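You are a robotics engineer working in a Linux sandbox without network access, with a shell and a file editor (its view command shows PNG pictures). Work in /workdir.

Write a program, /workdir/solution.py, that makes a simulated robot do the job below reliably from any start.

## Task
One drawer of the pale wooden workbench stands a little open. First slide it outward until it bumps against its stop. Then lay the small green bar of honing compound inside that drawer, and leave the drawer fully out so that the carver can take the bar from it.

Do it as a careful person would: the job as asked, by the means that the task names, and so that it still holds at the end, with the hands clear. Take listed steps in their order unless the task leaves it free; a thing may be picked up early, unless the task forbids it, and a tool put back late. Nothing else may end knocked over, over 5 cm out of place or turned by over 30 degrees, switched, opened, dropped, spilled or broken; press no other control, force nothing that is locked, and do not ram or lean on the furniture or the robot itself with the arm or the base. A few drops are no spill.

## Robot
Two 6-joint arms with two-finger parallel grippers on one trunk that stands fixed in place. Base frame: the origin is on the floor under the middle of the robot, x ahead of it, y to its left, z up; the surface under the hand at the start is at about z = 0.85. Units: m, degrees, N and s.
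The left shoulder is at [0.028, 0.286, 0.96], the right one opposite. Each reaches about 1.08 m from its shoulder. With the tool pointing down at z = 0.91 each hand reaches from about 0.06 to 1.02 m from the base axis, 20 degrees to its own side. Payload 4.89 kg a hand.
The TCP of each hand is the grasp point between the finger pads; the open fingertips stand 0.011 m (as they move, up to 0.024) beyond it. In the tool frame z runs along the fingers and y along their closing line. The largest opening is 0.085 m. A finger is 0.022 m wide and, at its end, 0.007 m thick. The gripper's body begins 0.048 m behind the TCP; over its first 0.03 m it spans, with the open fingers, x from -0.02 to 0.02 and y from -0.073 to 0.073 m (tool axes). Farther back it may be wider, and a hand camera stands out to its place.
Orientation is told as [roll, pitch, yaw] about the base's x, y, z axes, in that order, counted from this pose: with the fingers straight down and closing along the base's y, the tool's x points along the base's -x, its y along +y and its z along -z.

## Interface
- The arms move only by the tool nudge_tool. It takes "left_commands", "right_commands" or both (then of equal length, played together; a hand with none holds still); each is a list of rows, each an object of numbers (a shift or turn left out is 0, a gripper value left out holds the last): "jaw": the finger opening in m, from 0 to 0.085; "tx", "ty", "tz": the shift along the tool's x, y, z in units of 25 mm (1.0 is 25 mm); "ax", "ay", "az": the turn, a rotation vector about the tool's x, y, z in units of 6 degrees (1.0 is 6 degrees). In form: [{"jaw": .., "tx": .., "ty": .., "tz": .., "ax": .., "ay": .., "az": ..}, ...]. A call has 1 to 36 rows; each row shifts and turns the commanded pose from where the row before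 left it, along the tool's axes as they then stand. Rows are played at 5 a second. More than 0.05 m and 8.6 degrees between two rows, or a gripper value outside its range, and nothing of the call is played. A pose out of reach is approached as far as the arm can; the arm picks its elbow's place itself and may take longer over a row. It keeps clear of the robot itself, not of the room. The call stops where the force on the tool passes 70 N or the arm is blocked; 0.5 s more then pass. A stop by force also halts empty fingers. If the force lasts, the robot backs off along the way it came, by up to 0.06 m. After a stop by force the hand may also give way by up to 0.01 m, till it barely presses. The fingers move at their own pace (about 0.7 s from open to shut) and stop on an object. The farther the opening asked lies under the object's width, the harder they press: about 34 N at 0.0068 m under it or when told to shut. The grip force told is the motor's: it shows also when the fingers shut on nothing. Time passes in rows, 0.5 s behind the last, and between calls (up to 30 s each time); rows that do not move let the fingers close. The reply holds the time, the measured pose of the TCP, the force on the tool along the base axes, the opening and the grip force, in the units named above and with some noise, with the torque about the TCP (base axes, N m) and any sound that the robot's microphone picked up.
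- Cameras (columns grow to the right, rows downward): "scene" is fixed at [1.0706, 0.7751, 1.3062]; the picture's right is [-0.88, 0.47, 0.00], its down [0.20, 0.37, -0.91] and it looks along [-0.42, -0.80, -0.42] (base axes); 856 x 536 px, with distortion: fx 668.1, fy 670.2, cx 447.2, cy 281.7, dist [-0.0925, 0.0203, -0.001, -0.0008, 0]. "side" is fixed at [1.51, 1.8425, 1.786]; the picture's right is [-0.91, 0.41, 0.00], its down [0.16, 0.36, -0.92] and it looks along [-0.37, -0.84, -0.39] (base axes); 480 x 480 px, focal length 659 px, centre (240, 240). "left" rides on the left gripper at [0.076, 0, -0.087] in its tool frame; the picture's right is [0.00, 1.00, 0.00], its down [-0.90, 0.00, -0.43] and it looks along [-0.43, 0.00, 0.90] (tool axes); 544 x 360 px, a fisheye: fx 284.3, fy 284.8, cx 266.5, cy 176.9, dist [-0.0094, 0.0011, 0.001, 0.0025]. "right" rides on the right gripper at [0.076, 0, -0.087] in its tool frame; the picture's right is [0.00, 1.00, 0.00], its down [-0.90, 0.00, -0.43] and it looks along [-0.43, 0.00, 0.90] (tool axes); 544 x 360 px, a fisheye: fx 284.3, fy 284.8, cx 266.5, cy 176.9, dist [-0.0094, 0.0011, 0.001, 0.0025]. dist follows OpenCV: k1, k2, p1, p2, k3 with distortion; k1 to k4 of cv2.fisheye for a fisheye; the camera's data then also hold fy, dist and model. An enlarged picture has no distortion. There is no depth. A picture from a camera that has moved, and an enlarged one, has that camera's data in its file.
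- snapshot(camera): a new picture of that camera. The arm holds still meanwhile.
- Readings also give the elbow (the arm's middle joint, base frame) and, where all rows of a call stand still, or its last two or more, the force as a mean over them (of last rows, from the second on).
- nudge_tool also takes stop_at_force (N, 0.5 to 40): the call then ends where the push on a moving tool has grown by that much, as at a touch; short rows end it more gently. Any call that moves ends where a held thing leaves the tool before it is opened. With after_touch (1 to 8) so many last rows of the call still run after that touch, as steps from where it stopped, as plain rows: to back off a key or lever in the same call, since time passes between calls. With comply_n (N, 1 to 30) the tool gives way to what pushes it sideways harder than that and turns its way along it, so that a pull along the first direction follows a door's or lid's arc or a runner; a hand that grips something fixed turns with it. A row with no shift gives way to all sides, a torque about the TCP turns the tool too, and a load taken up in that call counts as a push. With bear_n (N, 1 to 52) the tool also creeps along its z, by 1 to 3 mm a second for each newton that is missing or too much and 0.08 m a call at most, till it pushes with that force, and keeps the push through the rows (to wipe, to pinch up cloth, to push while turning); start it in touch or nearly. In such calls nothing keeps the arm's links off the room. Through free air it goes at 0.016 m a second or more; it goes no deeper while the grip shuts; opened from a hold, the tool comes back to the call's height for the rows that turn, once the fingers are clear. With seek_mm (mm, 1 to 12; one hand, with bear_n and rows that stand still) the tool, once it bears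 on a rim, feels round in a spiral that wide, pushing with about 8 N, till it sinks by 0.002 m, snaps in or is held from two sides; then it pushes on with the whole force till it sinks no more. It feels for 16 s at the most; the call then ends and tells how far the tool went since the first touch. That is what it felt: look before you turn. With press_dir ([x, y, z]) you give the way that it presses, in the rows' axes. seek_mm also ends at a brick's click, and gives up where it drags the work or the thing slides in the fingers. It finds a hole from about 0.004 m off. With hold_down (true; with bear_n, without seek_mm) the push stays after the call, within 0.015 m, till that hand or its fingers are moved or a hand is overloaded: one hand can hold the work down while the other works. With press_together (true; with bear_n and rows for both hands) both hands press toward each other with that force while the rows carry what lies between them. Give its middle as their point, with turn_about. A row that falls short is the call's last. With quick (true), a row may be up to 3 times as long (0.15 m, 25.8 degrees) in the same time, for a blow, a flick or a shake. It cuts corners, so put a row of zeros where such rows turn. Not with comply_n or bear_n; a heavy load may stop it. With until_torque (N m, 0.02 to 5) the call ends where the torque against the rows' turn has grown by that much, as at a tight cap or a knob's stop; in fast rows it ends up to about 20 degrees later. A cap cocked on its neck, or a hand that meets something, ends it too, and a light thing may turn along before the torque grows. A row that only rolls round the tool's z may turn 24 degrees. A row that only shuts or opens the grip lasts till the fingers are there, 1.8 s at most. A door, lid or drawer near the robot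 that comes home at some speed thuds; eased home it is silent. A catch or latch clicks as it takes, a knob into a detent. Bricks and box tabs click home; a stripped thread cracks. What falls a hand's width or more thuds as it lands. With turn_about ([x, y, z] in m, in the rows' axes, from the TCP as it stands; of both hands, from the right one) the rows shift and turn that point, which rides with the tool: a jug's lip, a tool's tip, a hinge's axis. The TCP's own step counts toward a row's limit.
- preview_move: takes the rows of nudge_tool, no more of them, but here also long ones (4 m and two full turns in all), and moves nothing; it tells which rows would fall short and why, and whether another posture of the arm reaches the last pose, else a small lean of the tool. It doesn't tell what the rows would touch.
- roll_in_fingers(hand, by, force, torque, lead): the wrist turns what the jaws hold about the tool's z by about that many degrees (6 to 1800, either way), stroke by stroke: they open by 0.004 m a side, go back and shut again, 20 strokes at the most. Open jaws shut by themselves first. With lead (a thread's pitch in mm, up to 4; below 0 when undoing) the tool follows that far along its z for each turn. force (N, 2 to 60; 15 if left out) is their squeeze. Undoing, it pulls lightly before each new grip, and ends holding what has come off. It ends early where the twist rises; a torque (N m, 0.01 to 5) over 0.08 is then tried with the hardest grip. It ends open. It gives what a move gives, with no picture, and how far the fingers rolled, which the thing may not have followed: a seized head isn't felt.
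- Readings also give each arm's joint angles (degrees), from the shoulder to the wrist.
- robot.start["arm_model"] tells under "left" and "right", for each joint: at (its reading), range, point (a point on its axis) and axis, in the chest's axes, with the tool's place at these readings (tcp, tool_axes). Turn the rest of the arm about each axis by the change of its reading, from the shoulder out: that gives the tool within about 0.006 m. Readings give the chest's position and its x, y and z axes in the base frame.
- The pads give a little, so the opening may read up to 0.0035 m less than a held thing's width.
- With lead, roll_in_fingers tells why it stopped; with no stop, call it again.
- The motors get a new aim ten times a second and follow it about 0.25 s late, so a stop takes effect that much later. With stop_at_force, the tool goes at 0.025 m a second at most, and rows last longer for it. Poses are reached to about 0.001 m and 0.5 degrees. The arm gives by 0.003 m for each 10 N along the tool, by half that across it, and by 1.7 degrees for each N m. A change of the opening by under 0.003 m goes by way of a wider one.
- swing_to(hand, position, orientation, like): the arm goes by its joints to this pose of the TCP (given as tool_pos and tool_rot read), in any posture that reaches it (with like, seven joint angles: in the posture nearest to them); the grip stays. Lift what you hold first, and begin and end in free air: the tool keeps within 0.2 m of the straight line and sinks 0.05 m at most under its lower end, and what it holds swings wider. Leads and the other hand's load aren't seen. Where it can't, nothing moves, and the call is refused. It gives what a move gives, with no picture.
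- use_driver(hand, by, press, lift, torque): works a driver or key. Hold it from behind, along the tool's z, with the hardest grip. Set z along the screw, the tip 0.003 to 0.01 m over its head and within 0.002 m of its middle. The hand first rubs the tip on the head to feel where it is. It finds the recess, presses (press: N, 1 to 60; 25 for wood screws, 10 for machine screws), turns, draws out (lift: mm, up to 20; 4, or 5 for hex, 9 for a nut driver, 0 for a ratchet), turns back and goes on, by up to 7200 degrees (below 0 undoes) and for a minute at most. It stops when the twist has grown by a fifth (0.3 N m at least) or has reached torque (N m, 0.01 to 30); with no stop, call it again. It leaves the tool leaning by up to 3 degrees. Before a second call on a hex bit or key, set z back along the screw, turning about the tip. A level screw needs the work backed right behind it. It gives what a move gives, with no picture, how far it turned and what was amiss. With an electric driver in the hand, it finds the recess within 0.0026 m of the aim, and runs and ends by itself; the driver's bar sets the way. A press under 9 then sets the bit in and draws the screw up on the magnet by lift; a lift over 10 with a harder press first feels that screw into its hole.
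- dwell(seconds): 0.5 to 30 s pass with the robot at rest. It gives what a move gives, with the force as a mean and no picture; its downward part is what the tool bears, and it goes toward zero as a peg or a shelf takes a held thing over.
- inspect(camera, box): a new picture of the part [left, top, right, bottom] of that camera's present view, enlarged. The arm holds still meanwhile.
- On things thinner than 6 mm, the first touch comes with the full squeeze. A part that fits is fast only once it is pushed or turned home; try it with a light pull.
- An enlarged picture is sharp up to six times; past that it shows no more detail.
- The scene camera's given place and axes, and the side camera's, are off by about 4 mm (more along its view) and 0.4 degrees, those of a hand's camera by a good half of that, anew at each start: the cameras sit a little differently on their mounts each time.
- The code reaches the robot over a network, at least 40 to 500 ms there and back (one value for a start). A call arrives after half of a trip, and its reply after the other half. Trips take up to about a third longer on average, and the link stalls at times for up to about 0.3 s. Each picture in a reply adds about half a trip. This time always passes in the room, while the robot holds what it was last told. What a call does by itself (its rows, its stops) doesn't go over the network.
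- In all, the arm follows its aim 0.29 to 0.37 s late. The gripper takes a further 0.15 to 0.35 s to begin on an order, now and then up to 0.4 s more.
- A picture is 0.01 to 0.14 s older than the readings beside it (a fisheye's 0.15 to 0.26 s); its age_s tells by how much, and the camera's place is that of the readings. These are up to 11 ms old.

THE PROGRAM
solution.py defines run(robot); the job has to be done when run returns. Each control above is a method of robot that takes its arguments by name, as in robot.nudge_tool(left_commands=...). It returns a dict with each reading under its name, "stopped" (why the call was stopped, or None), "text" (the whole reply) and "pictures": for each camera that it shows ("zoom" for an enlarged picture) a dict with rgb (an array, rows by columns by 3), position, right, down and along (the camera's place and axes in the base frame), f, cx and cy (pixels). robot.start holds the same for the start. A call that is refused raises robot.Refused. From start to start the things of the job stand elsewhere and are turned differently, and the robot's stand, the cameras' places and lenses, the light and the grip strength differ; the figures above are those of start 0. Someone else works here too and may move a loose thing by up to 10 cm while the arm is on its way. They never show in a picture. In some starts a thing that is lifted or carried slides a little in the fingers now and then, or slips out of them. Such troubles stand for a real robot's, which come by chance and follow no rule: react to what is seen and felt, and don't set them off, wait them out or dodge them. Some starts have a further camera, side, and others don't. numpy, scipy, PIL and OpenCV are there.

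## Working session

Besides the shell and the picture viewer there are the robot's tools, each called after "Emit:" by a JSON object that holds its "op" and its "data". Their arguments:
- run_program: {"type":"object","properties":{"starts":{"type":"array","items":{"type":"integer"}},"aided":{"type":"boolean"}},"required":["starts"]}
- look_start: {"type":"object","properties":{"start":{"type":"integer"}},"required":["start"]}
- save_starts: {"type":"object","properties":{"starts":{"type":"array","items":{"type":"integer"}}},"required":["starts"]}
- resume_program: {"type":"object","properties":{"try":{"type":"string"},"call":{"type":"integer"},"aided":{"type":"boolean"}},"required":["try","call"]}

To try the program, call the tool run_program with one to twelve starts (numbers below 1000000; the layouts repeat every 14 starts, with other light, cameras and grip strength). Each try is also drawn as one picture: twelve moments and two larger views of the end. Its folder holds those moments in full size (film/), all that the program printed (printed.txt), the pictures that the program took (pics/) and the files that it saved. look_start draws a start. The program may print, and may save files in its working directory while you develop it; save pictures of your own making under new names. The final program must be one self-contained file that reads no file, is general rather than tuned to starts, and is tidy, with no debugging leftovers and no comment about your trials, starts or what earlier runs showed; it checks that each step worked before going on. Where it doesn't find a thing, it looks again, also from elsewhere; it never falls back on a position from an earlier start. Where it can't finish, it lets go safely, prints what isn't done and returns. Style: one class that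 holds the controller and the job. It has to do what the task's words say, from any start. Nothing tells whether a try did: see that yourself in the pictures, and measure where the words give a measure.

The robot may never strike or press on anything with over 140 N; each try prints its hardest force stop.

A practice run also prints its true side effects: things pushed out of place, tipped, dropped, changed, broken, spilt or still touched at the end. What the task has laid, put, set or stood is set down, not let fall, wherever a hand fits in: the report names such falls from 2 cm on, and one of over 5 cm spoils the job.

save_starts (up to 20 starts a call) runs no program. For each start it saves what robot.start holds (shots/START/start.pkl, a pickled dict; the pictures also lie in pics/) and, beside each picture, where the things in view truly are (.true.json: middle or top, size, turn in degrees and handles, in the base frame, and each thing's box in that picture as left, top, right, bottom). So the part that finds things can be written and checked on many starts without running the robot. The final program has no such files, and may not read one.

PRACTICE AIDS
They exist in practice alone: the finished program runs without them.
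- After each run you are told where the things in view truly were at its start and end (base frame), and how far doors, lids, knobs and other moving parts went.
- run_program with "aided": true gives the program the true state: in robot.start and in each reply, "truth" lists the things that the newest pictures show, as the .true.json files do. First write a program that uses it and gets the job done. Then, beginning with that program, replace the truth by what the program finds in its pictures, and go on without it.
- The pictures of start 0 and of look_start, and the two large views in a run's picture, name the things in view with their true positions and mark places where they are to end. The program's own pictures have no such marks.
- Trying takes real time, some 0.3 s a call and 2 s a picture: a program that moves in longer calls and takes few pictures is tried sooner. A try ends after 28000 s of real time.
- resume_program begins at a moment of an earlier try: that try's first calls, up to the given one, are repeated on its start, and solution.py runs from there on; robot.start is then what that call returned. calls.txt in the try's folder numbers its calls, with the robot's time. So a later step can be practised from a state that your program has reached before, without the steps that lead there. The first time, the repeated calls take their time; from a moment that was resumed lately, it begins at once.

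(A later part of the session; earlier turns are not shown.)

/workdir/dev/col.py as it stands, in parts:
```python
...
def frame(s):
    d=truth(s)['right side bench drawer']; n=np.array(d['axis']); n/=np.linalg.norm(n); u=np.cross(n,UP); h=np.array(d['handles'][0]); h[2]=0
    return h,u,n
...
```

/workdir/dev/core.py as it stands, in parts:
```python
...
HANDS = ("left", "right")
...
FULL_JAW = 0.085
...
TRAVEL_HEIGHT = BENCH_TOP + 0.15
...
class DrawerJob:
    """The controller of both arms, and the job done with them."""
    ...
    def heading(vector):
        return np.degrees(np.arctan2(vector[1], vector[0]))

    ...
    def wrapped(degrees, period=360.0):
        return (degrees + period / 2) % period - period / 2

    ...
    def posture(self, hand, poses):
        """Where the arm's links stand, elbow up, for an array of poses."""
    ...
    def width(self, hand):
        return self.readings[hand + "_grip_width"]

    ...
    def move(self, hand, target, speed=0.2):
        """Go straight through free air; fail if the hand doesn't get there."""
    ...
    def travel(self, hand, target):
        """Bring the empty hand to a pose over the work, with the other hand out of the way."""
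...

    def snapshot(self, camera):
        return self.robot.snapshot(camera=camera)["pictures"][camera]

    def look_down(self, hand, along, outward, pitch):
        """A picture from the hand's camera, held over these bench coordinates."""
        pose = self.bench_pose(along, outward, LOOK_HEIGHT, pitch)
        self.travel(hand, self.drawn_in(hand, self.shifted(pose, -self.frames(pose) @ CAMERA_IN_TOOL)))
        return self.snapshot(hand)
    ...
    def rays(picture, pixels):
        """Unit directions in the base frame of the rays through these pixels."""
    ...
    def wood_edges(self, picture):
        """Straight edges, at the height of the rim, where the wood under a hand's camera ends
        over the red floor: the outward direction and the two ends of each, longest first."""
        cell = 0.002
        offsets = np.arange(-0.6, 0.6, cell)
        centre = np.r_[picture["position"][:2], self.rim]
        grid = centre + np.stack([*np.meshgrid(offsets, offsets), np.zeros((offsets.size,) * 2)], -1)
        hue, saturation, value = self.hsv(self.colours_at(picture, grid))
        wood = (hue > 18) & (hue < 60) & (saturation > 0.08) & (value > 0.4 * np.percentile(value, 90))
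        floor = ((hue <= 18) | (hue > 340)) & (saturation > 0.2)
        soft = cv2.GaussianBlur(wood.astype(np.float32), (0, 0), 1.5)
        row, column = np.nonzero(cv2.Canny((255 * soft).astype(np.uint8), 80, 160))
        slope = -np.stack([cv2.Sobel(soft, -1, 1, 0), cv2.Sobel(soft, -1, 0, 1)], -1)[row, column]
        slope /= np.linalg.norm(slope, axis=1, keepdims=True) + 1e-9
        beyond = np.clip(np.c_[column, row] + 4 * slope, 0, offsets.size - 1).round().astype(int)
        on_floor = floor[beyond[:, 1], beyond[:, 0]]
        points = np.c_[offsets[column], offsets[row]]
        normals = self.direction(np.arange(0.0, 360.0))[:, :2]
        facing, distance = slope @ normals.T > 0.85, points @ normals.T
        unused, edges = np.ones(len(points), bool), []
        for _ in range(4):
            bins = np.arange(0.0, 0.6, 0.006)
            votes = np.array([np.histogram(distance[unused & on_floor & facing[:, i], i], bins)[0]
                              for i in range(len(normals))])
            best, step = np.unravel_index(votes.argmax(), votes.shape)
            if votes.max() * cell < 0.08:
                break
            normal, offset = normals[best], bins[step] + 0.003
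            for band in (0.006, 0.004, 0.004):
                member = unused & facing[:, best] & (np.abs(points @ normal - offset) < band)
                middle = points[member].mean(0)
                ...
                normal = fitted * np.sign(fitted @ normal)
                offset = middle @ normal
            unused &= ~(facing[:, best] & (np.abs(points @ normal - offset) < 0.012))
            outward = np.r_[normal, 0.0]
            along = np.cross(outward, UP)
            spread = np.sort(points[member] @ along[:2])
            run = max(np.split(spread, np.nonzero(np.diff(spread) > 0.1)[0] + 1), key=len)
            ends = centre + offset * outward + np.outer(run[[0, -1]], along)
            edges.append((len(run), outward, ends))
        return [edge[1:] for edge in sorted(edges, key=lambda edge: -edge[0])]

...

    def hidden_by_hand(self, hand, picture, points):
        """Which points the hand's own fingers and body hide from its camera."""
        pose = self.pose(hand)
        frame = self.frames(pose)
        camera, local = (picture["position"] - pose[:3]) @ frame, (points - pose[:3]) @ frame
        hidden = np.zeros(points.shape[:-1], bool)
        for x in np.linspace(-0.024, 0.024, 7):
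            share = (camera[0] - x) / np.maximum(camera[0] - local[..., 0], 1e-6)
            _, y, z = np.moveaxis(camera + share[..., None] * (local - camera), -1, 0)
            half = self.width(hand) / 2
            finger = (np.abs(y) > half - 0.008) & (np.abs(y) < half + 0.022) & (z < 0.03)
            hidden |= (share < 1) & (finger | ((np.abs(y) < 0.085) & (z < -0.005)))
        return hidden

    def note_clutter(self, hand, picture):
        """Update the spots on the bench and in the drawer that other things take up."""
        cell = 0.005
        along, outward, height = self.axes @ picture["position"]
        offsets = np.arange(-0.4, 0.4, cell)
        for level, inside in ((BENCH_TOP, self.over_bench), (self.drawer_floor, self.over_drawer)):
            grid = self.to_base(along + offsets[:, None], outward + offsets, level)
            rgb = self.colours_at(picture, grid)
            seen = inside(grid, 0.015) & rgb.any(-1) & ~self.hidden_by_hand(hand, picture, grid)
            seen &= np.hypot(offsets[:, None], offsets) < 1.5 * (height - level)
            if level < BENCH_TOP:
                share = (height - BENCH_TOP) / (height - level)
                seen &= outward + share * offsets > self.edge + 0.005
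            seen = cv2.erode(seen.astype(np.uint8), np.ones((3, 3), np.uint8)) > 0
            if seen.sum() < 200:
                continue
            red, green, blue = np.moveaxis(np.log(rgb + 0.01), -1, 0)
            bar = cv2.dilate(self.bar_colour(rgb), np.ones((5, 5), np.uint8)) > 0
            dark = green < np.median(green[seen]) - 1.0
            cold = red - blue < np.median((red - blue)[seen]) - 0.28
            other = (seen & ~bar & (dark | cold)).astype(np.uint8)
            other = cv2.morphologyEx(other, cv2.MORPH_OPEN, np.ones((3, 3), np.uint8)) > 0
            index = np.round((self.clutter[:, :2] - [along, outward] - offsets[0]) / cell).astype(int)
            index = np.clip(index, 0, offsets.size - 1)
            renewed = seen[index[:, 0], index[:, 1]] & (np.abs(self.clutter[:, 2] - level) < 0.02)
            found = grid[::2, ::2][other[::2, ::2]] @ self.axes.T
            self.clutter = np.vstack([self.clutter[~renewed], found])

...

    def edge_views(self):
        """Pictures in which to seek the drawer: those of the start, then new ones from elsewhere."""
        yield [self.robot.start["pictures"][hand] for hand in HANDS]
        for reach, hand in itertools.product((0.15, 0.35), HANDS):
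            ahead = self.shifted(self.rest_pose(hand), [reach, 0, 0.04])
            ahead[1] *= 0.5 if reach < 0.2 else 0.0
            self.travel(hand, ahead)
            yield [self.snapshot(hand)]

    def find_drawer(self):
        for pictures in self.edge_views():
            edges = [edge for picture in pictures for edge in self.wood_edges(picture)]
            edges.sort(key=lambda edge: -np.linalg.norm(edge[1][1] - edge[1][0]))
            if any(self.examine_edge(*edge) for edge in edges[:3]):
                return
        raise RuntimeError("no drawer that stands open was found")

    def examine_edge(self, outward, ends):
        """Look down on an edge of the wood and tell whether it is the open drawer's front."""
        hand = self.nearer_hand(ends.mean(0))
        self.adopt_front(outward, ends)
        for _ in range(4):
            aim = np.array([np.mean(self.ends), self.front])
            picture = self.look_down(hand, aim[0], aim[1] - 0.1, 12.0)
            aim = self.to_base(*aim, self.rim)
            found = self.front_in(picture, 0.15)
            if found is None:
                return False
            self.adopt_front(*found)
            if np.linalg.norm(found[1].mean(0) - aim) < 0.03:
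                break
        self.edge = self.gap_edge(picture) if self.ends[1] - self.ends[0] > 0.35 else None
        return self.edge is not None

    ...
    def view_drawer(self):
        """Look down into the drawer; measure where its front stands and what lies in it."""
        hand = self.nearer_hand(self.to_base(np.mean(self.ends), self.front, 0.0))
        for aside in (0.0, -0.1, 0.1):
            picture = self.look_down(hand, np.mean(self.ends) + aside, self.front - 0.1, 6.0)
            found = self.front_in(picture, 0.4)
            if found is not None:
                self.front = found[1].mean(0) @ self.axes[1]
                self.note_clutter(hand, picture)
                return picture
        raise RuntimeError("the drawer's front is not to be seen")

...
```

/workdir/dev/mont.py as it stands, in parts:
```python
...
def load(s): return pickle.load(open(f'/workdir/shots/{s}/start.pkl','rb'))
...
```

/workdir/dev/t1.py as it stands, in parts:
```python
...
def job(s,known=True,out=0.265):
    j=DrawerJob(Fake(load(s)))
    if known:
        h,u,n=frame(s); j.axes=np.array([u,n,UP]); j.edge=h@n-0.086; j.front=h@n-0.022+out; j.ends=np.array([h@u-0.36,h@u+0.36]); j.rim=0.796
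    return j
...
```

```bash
        foot = np.r_[bar["foot"][:2], level] - pose[:3]
        self.load = hand, Rotation.from_euler("z", -pose[5], degrees=True).apply(foot)
        self.move(hand, self.shifted(pose, -0.025 * down), 0.05)

    def plan_carry(self, into_drawer):
        """Waypoints to a free spot in the drawer or, nearer to the arm, on the bench; or None.

        The last one has the bar on the ground. The way stays low, over the bench and the drawer.
        """
        hand, foot = self.load
        start, base = self.pose(hand), self.arms[hand]["base"]
        level, inside = (self.drawer_floor, self.over_drawer) if into_drawer else (BENCH_TOP, self.over_bench)
        along, outward = np.meshgrid(np.arange(*self.ends, 0.025),
                                     np.arange(self.edge - BENCH_DEPTH, self.front, 0.025))
        spots = self.to_base(along.ravel(), outward.ravel(), level)
        spots = spots[inside(spots, 0.085)]
        others = self.clutter[np.abs(self.clutter[:, 2] - level) < 0.02] @ self.axes
        room = np.linalg.norm(spots[:, None] - others, axis=-1).min(1, initial=0.14)
        reach = np.linalg.norm((spots - base)[:, :2], axis=1)
        keep = (room > 0.075) & (reach < (0.9 if into_drawer else 0.82))
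        cost = np.linalg.norm((spots - start[:3])[:, :2], axis=1) - 6 * room
        if into_drawer:
            cost += 3 * np.abs(spots @ self.axes[1] - (self.edge + self.front) / 2)
            cost += 2 * ~inside(spots, 0.12) + 3 * np.maximum(np.abs(reach - 0.6) - 0.18, 0)
        square = self.heading(self.axes[0])
        yaws = self.wrapped(square + np.arange(0.0, 360.0, 45.0)) if into_drawer else start[5:]
        options = sorted((cost[i] + abs(yaw - start[5]) / 600 + abs(self.wrapped(yaw - square, 180)) / 300, i, yaw)
                         for i in np.nonzero(keep)[0] for yaw in yaws)
        for height in (0.035, CLUTTER_HEIGHT + 0.03):
            carry = BENCH_TOP + height - foot[2]
            for _, i, yaw in options[:250]:
                place = spots[i] - Rotation.from_euler("z", yaw, degrees=True).apply(foot)
                down = np.r_[place, 0.0, start[4], yaw]
                over = np.r_[down[:2], carry, down[3:]]
                path = [self.drawn_in(hand, np.r_[start[:2], carry, start[3:]]), over, down]
                if into_drawer and self.over_bench(start[:3]):
                    inward = self.edge - 0.07 - over[:3] @ self.axes[1]
                    path.insert(1, self.drawn_in(hand, self.shifted(over, inward * self.axes[1])))
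                if (self.is_free(hand, path[:-1], BAR[1], 0.03)
                        and self.is_free(hand, path[-2:], 0.06, 0.025)):
                    return path
        return None

    def check_grip(self, hand):
        if self.width(hand) < BAR[2] - 0.008:
            raise RuntimeError("the bar slipped out of the fingers")

    def set_down(self, path):
        """Carry the bar along the path, lower it until it bears on the ground, and let go."""
        hand, down = self.load[0], path[-1]
        for pose in [*path[:-1], self.shifted(down, STANDOFF * UP)]:
            if np.abs(pose - self.pose(hand))[:3].max() > 0.005:
                self.move(hand, pose, 0.12)
            self.check_grip(hand)
        met = self.feel(hand, self.shifted(down, -0.02 * UP), 4.0)
        if met and self.pose(hand)[2] > down[2] + 0.004:
            self.feel(hand, self.shifted(down, -0.005 * UP), 12.0, 0.01)
        self.check_grip(hand)
        if not met or self.pose(hand)[2] > down[2] + 0.02:
            raise RuntimeError("the bar did not come down on the ground")
        self.let_go()

    def let_go(self):
        hand, self.load = self.load[0], None
        self.set_jaw(hand, 0.06)
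        self.move(hand, self.drawn_in(hand, self.shifted(self.pose(hand), 0.03 * UP)), 0.08)
        self.rise(hand)

    def stow_bar(self):
        """Lay the bar in the drawer; from a far grip, first set it down nearer and grip anew."""
        for _ in range(3):
            if self.load is None:
                self.pick_bar()
            hand = self.load[0]
            upright = abs(self.pose(hand)[4]) < 27 and self.width(hand) < BAR[1] + 0.003
            direct = self.plan_carry(into_drawer=True) if upright else None
            path = direct or self.plan_carry(into_drawer=False)
            if path is None:
                break
            self.set_down(path)
            if direct:
                self.laid = True
                return
        raise RuntimeError("no free way into the drawer was found")

    # ------------------------------------------------------------------ the job

    def check_result(self):
        """Look whether the drawer is still at its stop and the bar lies in it."""
        bar = self.bar_in(self.view_drawer()) or self.find_bar()
        self.laid = bool(self.over_drawer(bar["foot"]))
        if self.front < self.stop - 0.005:
            self.stop = None
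        if not self.laid or self.stop is None:
            raise RuntimeError("the last look shows the job unfinished")

    def attempt(self):
        if self.edge is None:
            for hand in HANDS:
                pose = self.pose(hand)
                self.move(hand, np.r_[pose[:2], min(pose[2], TRAVEL_HEIGHT), pose[3:]])
            self.find_drawer()
        if self.stop is None:
            self.pull_drawer()
        if not self.laid:
            self.stow_bar()
        self.check_result()

    def recover(self):
        """After trouble: note a lost bar, and lift the hands off the work."""
        if self.load is not None and self.width(self.load[0]) < BAR[2] - 0.008:
            self.load = None
        for hand in HANDS:
            self.rise(hand)

    def withdraw(self):
        """Put down what is still held, and take both hands clear."""
        if self.load is not None:
            path = self.plan_carry(into_drawer=False)
            if path is not None:
                self.set_down(path)
        for hand in HANDS:
            self.park(hand)

    def succeeds(self, step):
        try:
            step()
        except (RuntimeError, self.robot.Refused) as trouble:
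            print(f"Trouble: {trouble}.")
            return False
        return True

    def run(self):
        done = False
        for _ in range(10):
            done = self.succeeds(self.attempt)
            if done:
                break
            self.succeeds(self.recover)
        self.succeeds(self.withdraw)
        if done:
            print("Done: the drawer is fully out and the bar lies in it.")
        elif self.stop is None:
            print("Not done: the drawer is not at its stop" + ("." if self.laid else ", and the bar is not in it."))
        else:
            print("Not done: the bar was not seen lying in the drawer.")


def run(robot):
    DrawerJob(robot).run()
E
cat > dev/t1.py <<'E'
import sys,time; sys.path.insert(0,'.')
from core import *
from col import S,frame,load,truth
class Fake:
    Refused=ValueError
    def __init__(s,d): s.start=d
def job(s,known=True,out=0.265):
    j=DrawerJob(Fake(load(s)))
    if known:
        h,u,n=frame(s); j.axes=np.array([u,n,UP]); j.edge=h@n-0.086; j.front=h@n-0.022+out; j.ends=np.array([h@u-0.36,h@u+0.36]); j.rim=0.796
    return j
if __name__=='__main__':
  for s in S:
    j=job(s,False); h,u,n=frame(s); P=j.robot.start['pictures']; t=time.time()
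    E=[(c,o,e) for c in HANDS for o,e in j.wood_edges(P[c])]; E.sort(key=lambda x:-np.linalg.norm(x[2][1]-x[2][0]))
    txt=' | '.join('%s %.1f n%.3f u%.2f..%.2f'%(c[0],j.wrapped(j.heading(o)-j.heading(n)),(e.mean(0)-h)@n+0.022,*((e-h)@u)) for c,o,e in E[:2])
    j=job(s); b=truth(s)['honing compound bar']; r=''
    for c in ('scene','side'):
        f=j.bar_in(P[c]) if c in P else None
        r+=' %s:'%c+('None' if f is None else '%.0fmm %.0fd m%.1f'%(1e3*np.linalg.norm(f['foot'][:2]-b['centre'][:2]),j.wrapped(f['heading']-b['yaw'],180),1e3*f['misfit']))
    pp=j.posture('right',j.pose('right')[None]); el=np.linalg.norm(pp['links'][0,-1]-j.readings['right_elbow'])
    print(s,txt,r)
  print(time.time()-t,el)
E
cd dev; python3 t1.py
```

```text
0 r 0.1 n-0.004 u-0.30..0.11 | l 154.9 n-0.033 u0.30..0.02  scene:26mm 10d m2.4 side:13mm 14d m3.4
1 r 0.2 n-0.008 u-0.35..0.00 | r 152.7 n-0.441 u0.32..0.04  scene:6mm -6d m2.2 side:29mm -9d m5.5
2 r 0.2 n-0.043 u-0.44..-0.07 | r -0.0 n-0.009 u-0.36..-0.05  scene:12mm 7d m1.6 side:20mm 12d m2.1
3 r 0.4 n-0.004 u-0.32..0.21 | r 89.9 n-0.290 u-0.49..-0.49  scene:34mm -7d m2.5 side:12mm -19d m3.3
4 r -0.0 n-0.004 u-0.36..-0.06 | l 156.1 n0.056 u0.24..0.02  scene:15mm 7d m3.1 side:7mm 4d m5.4
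5 r 0.2 n-0.007 u-0.28..0.09 | l 153.5 n-0.025 u0.37..0.13  scene:36mm -0d m5.5 side:10mm 3d m3.0
6 r 0.2 n-0.009 u-0.36..-0.06 | l 153.9 n-0.003 u0.35..0.10  scene:49mm -4d m2.9 side:30mm -13d m2.7
7 r -0.2 n-0.007 u-0.36..0.01 | r 154.8 n-0.469 u0.31..0.09  scene:12mm 7d m1.9 side:17mm 18d m4.8
8 r -0.1 n-0.006 u-0.32..0.10 | l -13.5 n0.102 u0.26..0.44  scene:34mm -26d m3.7 side:11mm -10d m3.0
9 r 0.3 n-0.003 u-0.30..0.35 | l 153.5 n0.040 u0.33..0.10  scene:8mm -5d m3.3 side:12mm -29d m6.9
10 r 0.7 n-0.001 u-0.27..0.13 | l 155.0 n-0.030 u0.37..0.11  scene:12mm -7d m2.3 side:31mm -10d m9.0
11 r -0.2 n-0.008 u-0.23..0.23 | l 86.8 n0.175 u-0.34..-0.33  scene:2mm -6d m1.8 side:13mm -10d m3.4
12 r 0.0 n-0.005 u-0.36..-0.04 | l -35.9 n0.018 u-0.07..0.15  scene:5mm -2d m3.2 side:22mm 2d m4.6
13 l -0.5 n0.886 u-0.02..0.30 | r 0.0 n-0.005 u-0.36..-0.05  scene:23mm 5d m3.8 side:4mm 6d m2.5
14 r 0.2 n-0.009 u-0.31..0.08 | r -129.2 n0.251 u0.27..0.07  scene:11mm -8d m3.4 side:5mm 8d m2.1
15 r 0.1 n-0.002 u-0.19..0.31 | l 155.2 n-0.030 u0.36..0.14  scene:8mm -3d m2.2 side:5mm -8d m2.8
16 l 70.5 n-0.017 u-0.46..-0.35 | r 0.0 n-0.007 u-0.36..-0.06  scene:10mm 5d m4.5 side:5mm 15d m3.3
17 r 89.6 n-0.466 u-0.49..-0.49 | r 0.3 n-0.004 u-0.33..0.20  scene:10mm -1d m2.5 side:15mm -9d m2.2
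18 r 0.2 n-0.005 u-0.36..0.28 | l 69.4 n0.010 u-0.46..-0.33  scene:2mm 4d m1.4 side:2mm -10d m2.7
19 r 0.2 n-0.007 u-0.35..0.05  scene:7mm -8d m2.4 side:20mm -2d m3.1
20 r 0.1 n-0.006 u-0.36..0.01 | r -129.4 n0.212 u0.21..0.02  scene:13mm -2d m3.6 side:21mm -15d m3.2
21 r 0.1 n-0.002 u-0.36..0.02 | l -0.0 n0.884 u-0.02..0.30  scene:17mm 11d m4.2 side:4mm 11d m2.1
22 r 0.2 n-0.007 u-0.36..0.07 | l -10.4 n0.065 u0.22..0.39  scene:14mm -3d m3.8 side:16mm -18d m2.4
23 r -0.0 n-0.005 u-0.30..0.35 | r -131.4 n0.334 u0.31..0.12  scene:17mm 4d m2.6 side:11mm 17d m3.5
24 r 0.2 n-0.001 u-0.36..0.02 | l -14.8 n0.123 u0.23..0.43  scene:10mm 3d m3.9 side:21mm -6d m2.8
25 r -0.0 n-0.001 u-0.36..-0.00 | r 153.2 n-0.456 u0.31..0.08  scene:34mm -5d m3.8 side:3mm -34d m3.3
26 r -0.1 n-0.007 u-0.31..0.09 | l -0.2 n0.886 u-0.02..0.32  scene:9mm -3d m4.6 side:11mm -10d m3.2
27 r 0.2 n-0.008 u-0.36..0.02 | l 0.2 n0.892 u0.05..0.26  scene:6mm 8d m6.1 side:2mm 7d m3.4
29 r 0.0 n-0.010 u-0.35..0.34 | r 154.2 n-0.433 u0.32..0.10  scene:17mm -8d m2.3 side:5mm 7d m2.2
31 r 89.7 n-0.375 u-0.48..-0.48 | r 0.3 n-0.008 u-0.36..0.21  scene:3mm 3d m3.8 side:3mm -10d m2.5
35 r 0.2 n-0.004 u-0.26..0.23 | l 154.1 n-0.001 u0.28..0.06  scene:5mm -1d m2.7 side:4mm 16d m4.2
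39 r 0.4 n-0.004 u-0.36..0.32 | l 155.9 n-0.014 u0.20..-0.05  scene:18mm -4d m3.5 side:17mm -20d m3.0
41 l 70.2 n-0.092 u-0.50..-0.37 | l 154.4 n-0.022 u0.27..-0.04  scene:8mm 4d m4.1 side:14mm 29d m3.4
43 r 0.1 n-0.007 u-0.26..0.17 | r -126.8 n0.243 u0.29..0.14  scene:3mm -0d m3.8 side:3mm -2d m7.8
45 r 0.4 n-0.008 u-0.33..0.18 | r 90.1 n-0.293 u-0.49..-0.49  scene:13mm -6d m1.8 side:16mm 4d m2.8
49 r 0.4 n-0.009 u-0.36..0.00 | l 70.0 n0.047 u-0.44..-0.32  scene:18mm 4d m1.6 side:26mm -6d m2.1
53 r 0.2 n-0.001 u-0.36..-0.00 | l 155.1 n-0.013 u0.27..0.06  scene:14mm -9d m4.0 side:5mm -17d m2.9
55 r 0.1 n-0.008 u-0.30..0.12 | l 75.0 n0.030 u-0.43..-0.38  scene:4mm 3d m2.1 side:45mm -24d m2.0
59 r 0.3 n-0.004 u-0.33..0.15 | r 89.5 n-0.313 u-0.48..-0.48  scene:9mm 5d m3.2 side:16mm 0d m6.5
73 r 0.3 n-0.001 u-0.21..0.24 | l -85.6 n-0.417 u0.03..0.05  scene:32mm -7d m2.5 side:None
0.3123953342437744 0.017314499460064168
```

```bash
cd /workdir/dev; python3 - <<'E'
import re
s=open('core.py').read()
def rep(a,b):
    global s
    assert s.count(a)==1,(s.count(a),a); s=s.replace(a,b)
rep('''    def snapshot(self, camera):
        return self.robot.snapshot(camera=camera)["pictures"][camera]
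''','''    def snapshot(self, camera):
        """A new picture; that of a hand's camera also tells the hand's pose and opening."""
        picture = self.robot.snapshot(camera=camera)["pictures"][camera]
        if camera in HANDS:
            return {**picture, "pose": self.pose(camera), "jaw": self.width(camera)}
        return picture
''')
rep('''        floor = ((hue <= 18) | (hue > 340)) & (saturation > 0.2)
''','''        floor = ((hue <= 18) | (hue > 340)) & (saturation > 0.2)
        hidden = self.hidden_by_hand(picture, grid)
        near = np.hypot(offsets[:, None], offsets) < 0.12
        if wood[near & ~hidden].mean() < 0.4:
            return []
''')
rep('''np.nonzero(cv2.Canny((255 * soft).astype(np.uint8), 80, 160))''','''np.nonzero(cv2.Canny((255 * soft).astype(np.uint8), 80, 160) * ~hidden)''')
rep('''bins = np.arange(0.0, 0.6, 0.006)
            votes''','''votes''')
rep('''unused, edges = np.ones(len(points), bool), []''','''unused, edges, bins = np.ones(len(points), bool), [], np.arange(0.0, 0.5, 0.006)''')
rep('''edges.append((len(run), outward, ends))''','''edges.append((on_floor[member].sum(), outward, ends))''')
rep('''    def hidden_by_hand(self, hand, picture, points):
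        """Which points the hand's own fingers and body hide from its camera."""
        pose = self.pose(hand)
''','''    def hidden_by_hand(self, picture, points):
        """Which points a hand's own fingers and body hide from its camera."""
        pose, half = picture["pose"], picture["jaw"] / 2
''')
rep('''            half = self.width(hand) / 2
''','')
rep('def note_clutter(self, hand, picture)','def note_clutter(self, picture)')
rep('self.hidden_by_hand(hand, picture, grid)','self.hidden_by_hand(picture, grid)')
s=s.replace('self.note_clutter(hand, picture)','self.note_clutter(picture)')
a=s.index('    def edge_views'); b=s.index('    def examine_edge')
s=s[:a]+'''    def find_drawer(self):
        """Seek the drawer's front from where the hands stand, then from other places."""
        pictures = [self.snapshot(hand) for hand in HANDS]
        for hand in HANDS:
            pose = self.pose(hand)
            self.move(hand, np.r_[pose[:2], min(pose[2], TRAVEL_HEIGHT), pose[3:]])
        for picture in itertools.chain(pictures, self.views_ahead()):
            if any(self.examine_edge(*edge) for edge in self.wood_edges(picture)[:3]):
                return
        raise RuntimeError("no drawer that stands open was found")

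    def views_ahead(self):
        for (x, y), hand in itertools.product(((0.55, 0.22), (0.7, 0.1), (0.55, 0.0)), HANDS):
            side = np.sign(self.arms[hand]["base"][1])
            self.travel(hand, np.array([x, side * y, TRAVEL_HEIGHT + 0.03, 0.0, 0.0, 0.0]))
            yield self.snapshot(hand)

'''+s[b:]
rep('''            for hand in HANDS:
                pose = self.pose(hand)
                self.move(hand, np.r_[pose[:2], min(pose[2], TRAVEL_HEIGHT), pose[3:]])
            self.find_drawer()''','''            self.find_drawer()''')
open('core.py','w').write(s)
E
cat > t2.py <<'E'
from t1 import *
out=[]
for s in S:
    j=job(s,False); h,u,n=frame(s); P=j.robot.start['pictures']
    E=[(c,o,e) for c in HANDS for o,e in j.wood_edges({**P[c],'pose':j.pose(c),'jaw':j.width(c)})]
    txt=' | '.join('%s %.1f n%.3f u%.2f..%.2f'%(c[0],j.wrapped(j.heading(o)-j.heading(n)),(e.mean(0)-h)@n+0.022,*((e-h)@u)) for c,o,e in E[:2])
    if not E or abs(j.wrapped(j.heading(E[0][1])-j.heading(n)))>1 or abs((E[0][2].mean(0)-h)@n+0.022)>0.012: print(s,txt)
for c in HANDS:
    pp=j.posture(c,j.pose(c)[None]); m=j.robot.start['arm_model'][c]; print(pp['links'][0,[0,3,-1]].round(3).tolist(),[m['point'][i] for i in (5,4,3)],j.readings[c+'_elbow'],pp['twist'],j.readings[c+'_joint angles'][-1])
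j=job(0); P=j.robot.start['pictures']; ims=[]
for p,pose,w in [(P['right'],j.pose('right'),0.085),(pickle.load(open('../runs/003_start0/w0.pkl','rb')),np.array([0.7256,-0.1225,1.0488,0.2,-0.1,-89.2]),0)] if (pickle:=__import__('pickle')) else 0:
    uv=np.stack(np.meshgrid(np.arange(544),np.arange(360)),-1).reshape(-1,2)
    X=(p['position']+0.3*j.rays(p,uv)).reshape(360,544,3); m=j.hidden_by_hand({**p,'pose':pose,'jaw':w},X)
    i=p['rgb'].copy(); i[m,2]=160; ims.append(i)
cv2.imwrite('a.png',np.hstack(ims)[:,:,::-1])
E
python3 t2.py
```

```text
[[0.399, 0.503, 1.297], [0.319, 0.611, 1.297], [0.011, 0.384, 1.381]] [[0.4321, 0.5274, 0.4372], [0.3568, 0.6297, 0.4372], [0.0412, 0.3975, 0.424]] [0.0426, 0.3974, 1.3851] [36.32471244] -36.3
[[0.438, -0.005, 1.196], [0.513, -0.117, 1.196], [0.211, -0.319, 1.344]] [[0.4726, 0.0177, 0.3363], [0.5433, -0.0878, 0.3363], [0.2193, -0.3048, 0.3769]] [0.2147, -0.3033, 1.3369] [33.8178353] 33.8
```

View /workdir/dev/a.png

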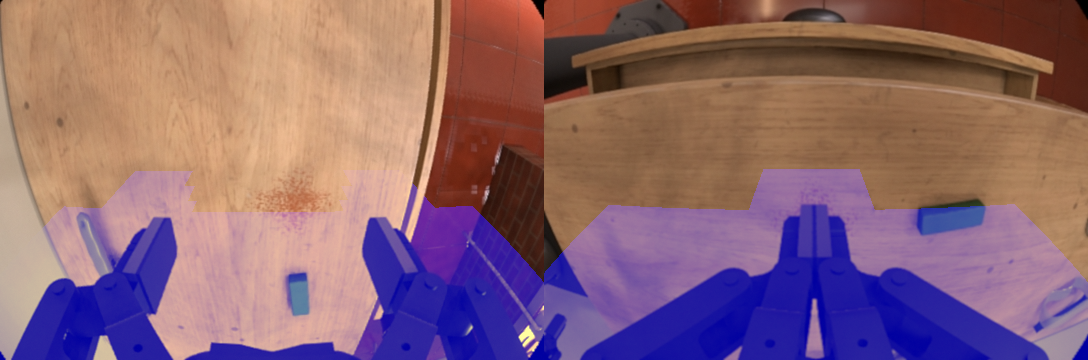

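```bash
cd /workdir/dev; cat > ed.py <<'E'
class Ed:
    def __init__(s,f='/workdir/dev/core.py'): s.f=f; s.s=open(f).read()
    def rep(s,a,b):
        assert s.s.count(a)==1,(s.s.count(a),a); s.s=s.s.replace(a,b)
    def between(s,a,b,new):
        i=s.s.index(a); j=s.s.index(b,i); s.s=s.s[:i]+new+s.s[j:]
    def save(s): open(s.f,'w').write(s.s)
E
python3 - <<'E'
from ed import Ed
e=Ed()
e.rep('''"wrist": np.linalg.norm(point[6] - point[5]),
                "tool": np.linalg.norm(model["tcp"] - point[6])}''','''"wrist": abs((point[6] - point[5]) @ model["axis"][5]),
                "tool": abs((model["tcp"] - point[5]) @ model["axis"][6])}''')
e.between('        for x in np.linspace(-0.024','        return hidden','''        for x in np.linspace(-0.02, 0.02, 9):
            share = (camera[0] - x) / np.maximum(camera[0] - local[..., 0], 1e-6)
            _, y, z = np.moveaxis(camera + share[..., None] * (local - camera), -1, 0)
            y, tip = np.abs(y), self.finger_length(2 * half) + 0.005
            finger = (abs(x) < 0.012) & (z < tip) & (y > half - 0.004) & (y < half + 0.016)
            linkage = (z < tip - 0.036) & (y > half - 0.008 + 0.6 * (z + 0.02)) & (y < 0.085)
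            hidden |= (share < 1) & (finger | linkage | ((z < -0.055) & (y < 0.085)))
''')
e.rep('''    def tip_drop(self, poses, jaw):
        """How far the lowest corner of the fingers lies under the TCP."""
        length = 0.024 - 0.013 * (jaw / FULL_JAW) ** 2.5
''','''    @staticmethod
    def finger_length(jaw):
        """How far the fingertips stand beyond the TCP at this opening."""
        return 0.024 - 0.013 * np.abs(jaw / FULL_JAW) ** 2.5

    def tip_drop(self, poses, jaw):
        """How far the lowest corner of the fingers lies under the TCP."""
        length = self.finger_length(jaw)
''')
e.save()
E
python3 t2.py
cat > dbg.py <<'E'


import pickle as _pk, time as _time
_log=open('log.txt','w')
def _w(*a): print(*a,file=_log,flush=True)
def _fmt(v):
    if isinstance(v,np.ndarray): return str(np.round(v,4).tolist())
    if isinstance(v,dict): return 'pic' if 'rgb' in v else '{'+', '.join(f'{k}:{_fmt(x)}' for k,x in v.items())+'}'
    if isinstance(v,(list,tuple)): return '('+', '.join(map(_fmt,v))+')'
    if isinstance(v,float): return f'{v:.4f}'
    return str(v)
def _wrap(name):
    f=getattr(DrawerJob,name)
    def g(self,*a,**k):
        t=_time.process_time(); r=f(self,*a,**k); _w(name,_fmt(a),'->',_fmt(r),'cpu %.1f'%(_time.process_time()-t)); return r
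    setattr(DrawerJob,name,g)
for _n in ['front_in','gap_edge','bar_in','plan_grip','plan_carry','hook_place','examine_edge']: _wrap(_n)
_play=DrawerJob.play
def _p(self,hand,rows,**k):
    r=_play(self,hand,rows,**k); R=self.readings
    extra=[s for s in R['text'].split('\n') if not s.startswith(('left_','right_','chest','t:','stops so','hardest')) and 'joints allow' not in s and 'as much as was asked' not in s]
    _w('  t',R['t'],hand,len(rows),k or '',_fmt(self.pose(hand)),'w',self.width(hand),'F',R[hand+'_wrist_force'],'TOUCH' if r and 'as much as' in r else '',extra or '')
    return r
DrawerJob.play=_p
_snap=DrawerJob.snapshot; _n=[0]
def _s(self,c):
    p=_snap(self,c); _n[0]+=1
    _pk.dump((p,{k:getattr(self,k) for k in('axes','edge','front','ends','rim','clutter')}),open(f's{_n[0]:02d}_{c}.pkl','wb')); _w('snap',_n[0],c); return p
DrawerJob.snapshot=_s
_note=DrawerJob.note_clutter
def _nc(self,p):
    _note(self,p); c=self.clutter
    for lev in (True,False):
        k=c[(c[:,2]>0.8)==lev]
        if len(k): _w('clutter',len(k),_fmt(k.min(0)-[np.mean(self.ends),self.edge,0]),_fmt(k.max(0)-[np.mean(self.ends),self.edge,0]))
DrawerJob.note_clutter=_nc
_suc=DrawerJob.succeeds
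def _su(self,step):
    r=_suc(self,step); _w('STEP',step.__name__,r); return r
DrawerJob.succeeds=_su
E
cat core.py dbg.py > ../solution.py
```

```text
[[0.432, 0.527, 1.397], [0.353, 0.635, 1.397], [0.037, 0.403, 1.384]] [[0.4321, 0.5274, 0.4372], [0.3568, 0.6297, 0.4372], [0.0412, 0.3975, 0.424]] [0.0426, 0.3974, 1.3851] [36.32471244] -36.3
[[0.473, 0.018, 1.296], [0.547, -0.093, 1.296], [0.223, -0.311, 1.337]] [[0.4726, 0.0177, 0.3363], [0.5433, -0.0878, 0.3363], [0.2193, -0.3048, 0.3769]] [0.2147, -0.3033, 1.3369] [33.8178353] 33.8
```

View /workdir/dev/a.png

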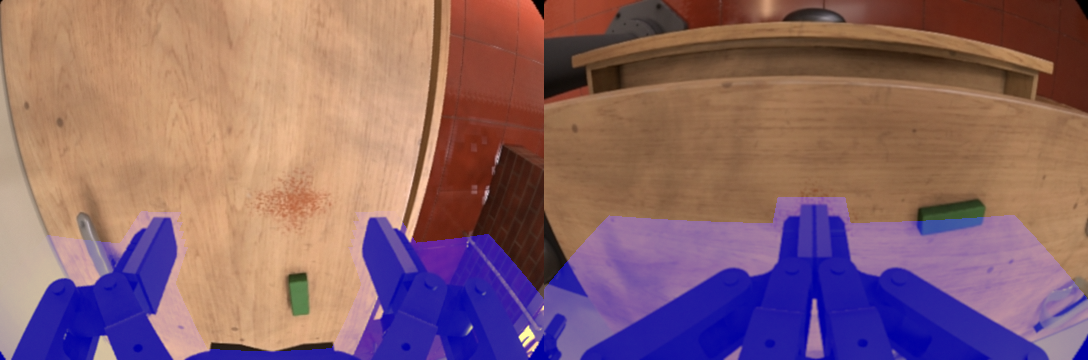

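Emit:
{"op": "run_program", "data": {"starts": [0]}}

```text
start 0: the program ran to its end; ended at 126 s after 49 calls; force stops 0; side effects: none; picture: runs/005_start0/film.png
truly, at the start (base frame, m): right side bench drawer middle [0.727, -0.188, 0.711], slid to 0.12 (shut 0.0, open 0.385); honing compound bar middle [0.903, -0.231, 0.861], turned -173.0 degrees; right side bench drawer inside top [0.727, -0.242, 0.691], turned 180.0 degrees; tape measure middle [0.727, -0.242, 0.724], turned 180.0 degrees; hand brush middle [0.85, -0.53, 0.889], turned -2.0 degrees
truly, at the end (base frame, m): right side bench drawer middle [0.728, 0.077, 0.711], slid to 0.385 (shut 0.0, open 0.385); honing compound bar middle [0.551, 0.088, 0.702], turned 180.0 degrees; right side bench drawer inside top [0.728, 0.023, 0.691], turned 180.0 degrees
truly, parts that move: right side bench drawer slides from 0 (shut) to 385 (open) mm: 120 at the start, 120 to 385 on the way, 385 at the end
The drawer is at its stop, 0.329 m out from the bench's edge.
Done: the drawer is fully out and the bar lies in it.
```

```bash
cd /workdir; cut -c1-220 runs/005_start0/log.txt | grep -v '^snap'
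```

```text
  t 1.7 left 3  [0.5352, 0.1675, 0.9988, 0.0, 0.0, 0.0] w 0.0852 F [0.6, -0.1, -0.4]  
  t 3.5 right 5  [0.6098, -0.2838, 0.9999, 0.0, 0.0, 0.0] w 0.0854 F [0.3, 0.9, 0.2]  
  t 6.8 left 8  [0.3998, 0.286, 1.0006, -0.1, -0.1, 0.0] w 0.0852 F [0.0, 0.7, -0.2]  
  t 11.7 right 21  [0.6314, -0.1723, 1.0287, 0.0, 11.9, -90.1] w 0.0854 F [0.0, 0.4, 0.1]  
front_in (pic, 0.1500) -> ([-0.0005, 1.0, 0.0], [[0.3746, -0.015, 0.8], [1.0866, -0.0146, 0.8]]) cpu 0.4
  t 14.1 right 5  [0.7302, -0.171, 1.0295, -0.1, 11.9, -90.1] w 0.0854 F [0.2, -0.3, 0.0]  
front_in (pic, 0.1500) -> ([0.0009, 1.0, 0.0], [[0.3741, -0.0143, 0.8], [1.0861, -0.0149, 0.8]]) cpu 0.6
gap_edge (pic) -> -0.0760 cpu 0.0
examine_edge ([0.0017, 1.0, 0.0], [[0.4308, -0.0159, 0.8], [0.8328, -0.0166, 0.8]]) -> True cpu 1.0
hook_place () -> (left, 0.7301) cpu 0.0
  t 19.8 right 21  [0.4008, -0.2868, 0.9986, 0.4, 0.1, -0.1] w 0.0854 F [0.1, -0.8, -0.2]  
  t 24.6 left 20  [0.7296, -0.0198, 0.9563, -0.1, -10.0, -89.9] w 0.0852 F [0.4, 0.4, 0.3]  
  t 26.7 left 3  [0.73, -0.0196, 0.9563, -0.1, -10.0, -89.9] w 0.0001 F [0.4, 0.6, -0.3]  
  t 28.5 left 5  [0.7296, -0.0192, 0.8499, -0.1, -10.0, -89.9] w 0.0001 F [-0.3, 0.5, 0.0]  
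  t 31.6 left 15 {'stop_at_force': 3.0} [0.7301, -0.0195, 0.8213, -0.1, -9.9, -90.4] w 0.0001 F [-1.0, 0.3, 1.0] TOUCH 
  t 32.7 left 2  [0.7307, -0.0201, 0.8309, -0.1, -10.0, -90.4] w 0.0001 F [0.9, 0.1, -0.2]  
  t 34.1 left 3  [0.7297, -0.05, 0.829, 0.4, -10.2, -90.0] w 0.0001 F [0.0, -0.2, 0.5]  
  t 36.9 left 10 {'stop_at_force': 4.0} [0.7301, -0.0509, 0.8023, -0.1, -10.0, -89.9] w 0.0001 F [-0.5, -0.2, 1.0]  
  t 44.5 left 34 {'stop_at_force': 16.0} [0.7296, 0.1175, 0.8045, -0.1, -10.1, -89.9] w 0.0001 F [-1.9, -4.1, 1.1]  
  t 50.0 left 34 {'stop_at_force': 16.0} [0.7301, 0.2233, 0.8049, -0.2, -10.1, -90.1] w 0.0001 F [0.6, -2.7, 1.0] TOUCH 
  t 51.3 left 34 {'stop_at_force': 16.0} [0.7301, 0.2233, 0.8051, -0.3, -10.2, -90.2] w 0.0001 F [0.5, -2.4, -0.4] TOUCH 
  t 52.6 left 3  [0.7305, 0.2115, 0.805, -0.2, -9.8, -90.3] w 0.0001 F [-0.7, -0.2, -0.1]  
  t 54.4 left 5  [0.73, 0.2116, 0.8996, -0.2, -9.8, -90.3] w 0.0001 F [-0.6, 0.6, -0.1]  
  t 56.2 left 5  [0.7297, 0.2117, 1.0001, -0.1, -9.8, -90.3] w 0.0001 F [0.6, 0.0, 0.2]  
  t 58.2 left 6  [0.7312, 0.0858, 1.0349, 0.0, 5.9, -89.8] w 0.0001 F [0.3, 0.1, 0.6]  
front_in (pic, 0.4000) -> ([-0.005, 1.0, 0.0], [[0.371, 0.251, 0.7958], [1.097, 0.2546, 0.7958]]) cpu 0.6
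clutter 26 [-0.0293, 0.0689, 0.6908] [0.0307, 0.1089, 0.6908]
bar_in (pic) -> {foot:[0.9039, -0.2572, 0.85], heading:16.9249, misfit:0.0024} cpu 0.1
plan_grip ({foot:[0.9039, -0.2572, 0.85], heading:16.9249, misfit:0.0024}) -> (right, [0.9039, -0.2572, 0.8676, 0.0, 0.0, 16.9249], 0.0640) cpu 0.1
  t 65.3 left 26  [0.4146, 0.5051, 1.0015, 0.0, 0.0, 35.1] w 0.0001 F [-0.2, 1.0, 0.1]  
  t 70.1 right 20  [0.9037, -0.2573, 0.9774, -0.1, 0.1, 16.8] w 0.0854 F [-0.4, 0.3, -0.8]  
clutter 30 [-0.0293, 0.0689, 0.6908] [0.0307, 0.1771, 0.6908]
bar_in (pic) -> {foot:[0.9014, -0.2305, 0.85], heading:7.0139, misfit:0.0017} cpu 0.0
plan_grip ({foot:[0.9014, -0.2305, 0.85], heading:7.0139, misfit:0.0017}) -> (right, [0.9014, -0.2305, 0.8676, 0.0, 0.0, 7.0139], 0.0640) cpu 0.1
  t 72.4 right 3  [0.9037, -0.2574, 0.9775, -0.1, 0.1, 16.8] w 0.0643 F [0.7, 0.5, -0.2]  
  t 74.6 right 7  [0.9019, -0.2297, 0.9079, 0.1, 0.1, 7.4] w 0.0643 F [0.2, -0.1, 0.5]  
bar_in (pic) -> {foot:[0.9015, -0.2307, 0.85], heading:7.3944, misfit:0.0015} cpu 0.0
  t 78.6 right 18 {'stop_at_force': 3.0} [0.9014, -0.2311, 0.8679, -0.1, -0.2, 6.9] w 0.0643 F [-0.2, -0.1, 1.2] TOUCH 
  t 80.0 right 3  [0.9012, -0.2307, 0.878, -0.1, -0.2, 6.9] w 0.0643 F [0.3, -0.2, -0.5]  
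  t 82.2 right 3  [0.9013, -0.2308, 0.878, -0.1, -0.3, 6.9] w 0.0302 F [0.2, 0.7, 0.0]  
  t 83.9 right 5  [0.9015, -0.2308, 0.9021, -0.1, -0.2, 6.9] w 0.0302 F [0.3, -0.1, -1.3]  
plan_carry () -> ([0.9015, -0.2308, 0.9128, -0.1, -0.2, 6.9], [0.5489, -0.1465, 0.9128, 0.0, -0.2, -0.0522], [0.5491, 0.0883, 0.9128, 0.0, -0.2, -0.0522], [0.5491, 0.0883, 0.7186, 0.0, -0.2, -0.0522]) cpu 0.0
  t 85.1 right 2  [0.9013, -0.2309, 0.9131, -0.1, -0.2, 6.9] w 0.0302 F [0.4, -0.4, -1.3]  
  t 90.7 right 24  [0.5482, -0.1458, 0.9143, 0.1, -0.3, -0.3] w 0.0302 F [-0.4, 0.9, -1.1]  
  t 94.6 right 16  [0.5491, 0.0885, 0.9115, -0.1, -0.2, 0.2] w 0.0302 F [-0.1, -0.9, -1.2]  
  t 97.6 right 11  [0.5492, 0.0876, 0.7585, -0.1, -0.2, -0.3] w 0.0302 F [0.9, 0.3, -0.7]  
  t 101.3 right 20 {'stop_at_force': 4.0} [0.5495, 0.0879, 0.719, -0.1, -0.2, -0.3] w 0.0302 F [0.4, 0.6, 0.0] TOUCH 
  t 103.3 right 3  [0.5495, 0.0878, 0.7189, -0.1, -0.2, -0.3] w 0.0601 F [0.1, 0.4, -0.4]  
  t 104.8 right 4  [0.5489, 0.089, 0.7497, -0.1, -0.3, -0.3] w 0.0601 F [1.5, 0.2, -0.6]  
  t 107.0 right 7  [0.5495, 0.0877, 0.8991, 0.3, -0.1, 0.2] w 0.0601 F [1.2, 0.0, 0.1]  
  t 108.7 right 5  [0.549, 0.087, 0.9994, 0.3, -0.1, 0.2] w 0.0601 F [0.4, -0.4, -0.7]  
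  t 112.9 right 17  [0.3986, -0.2844, 1.0013, 0.2, 0.1, -0.2] w 0.0601 F [0.9, 0.6, 0.6]  
  t 118.9 left 26  [0.7308, 0.0868, 1.0353, -0.1, 5.9, -90.1] w 0.0001 F [0.3, -1.2, -0.2]  
front_in (pic, 0.4000) -> ([-0.0048, 1.0, 0.0], [[0.3692, 0.2514, 0.7958], [1.0972, 0.2549, 0.7958]]) cpu 0.5
clutter 29 [-0.0291, 0.0698, 0.6908] [0.0309, 0.1098, 0.6908]
bar_in (pic) -> {foot:[0.5512, 0.0888, 0.6908], heading:179.1521, misfit:0.0039} cpu 0.0
STEP attempt True
  t 125.7 left 26  [0.4143, 0.5049, 1.0013, 0.0, -0.2, 35.0] w 0.0001 F [1.3, 0.2, 0.0]  
STEP withdraw True
```

View /workdir/runs/005_start0/film.png

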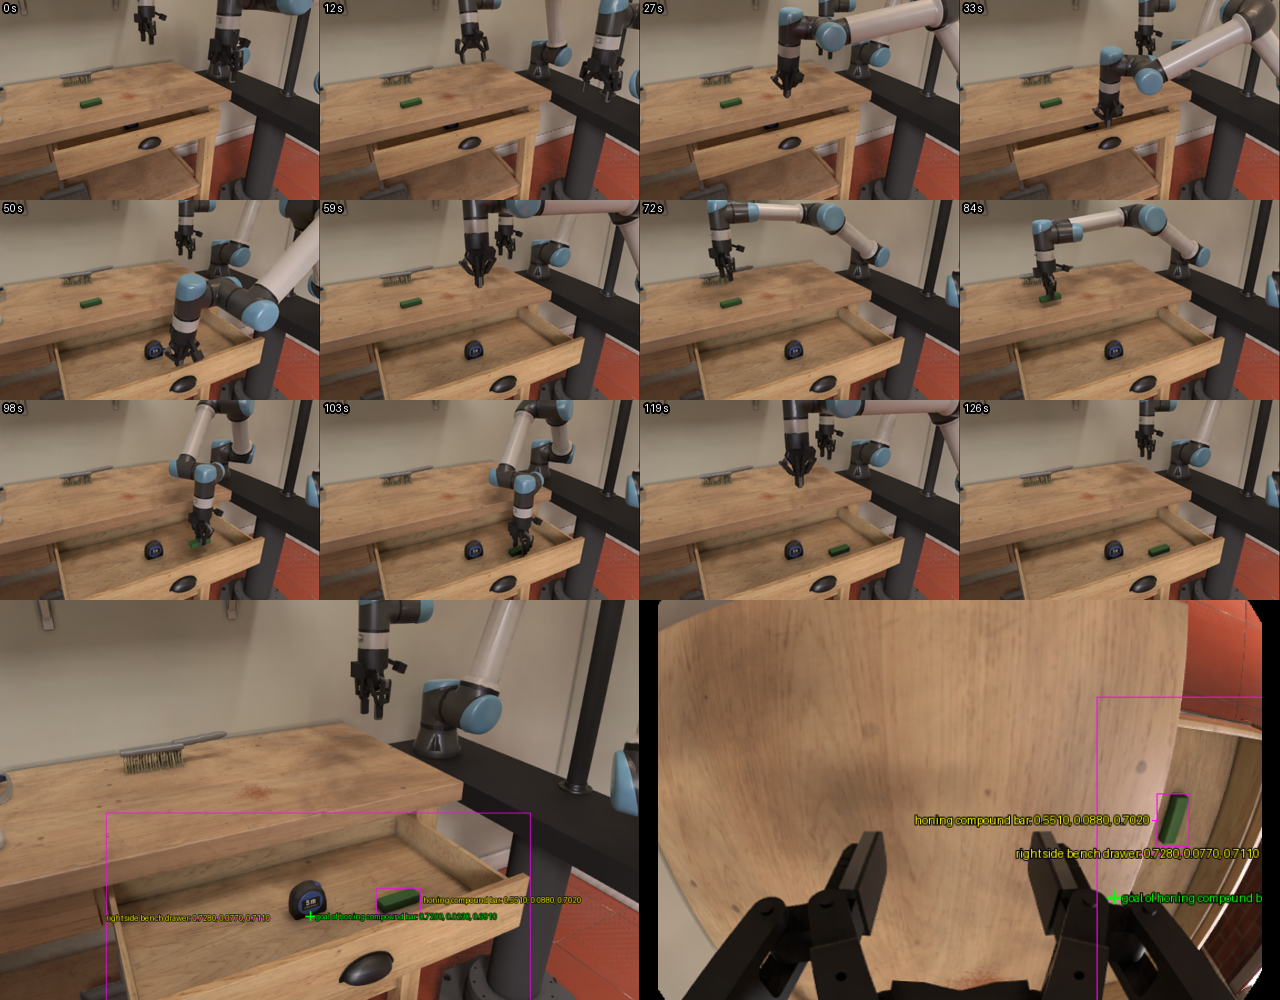

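```bash
cd /workdir/dev; sed -i 's/((z < -0.055) & (y < 0.085))/((z < -0.044) \& (y < 0.085))/' core.py; cat core.py dbg.py > ../solution.py
```

```text
(no output)
```

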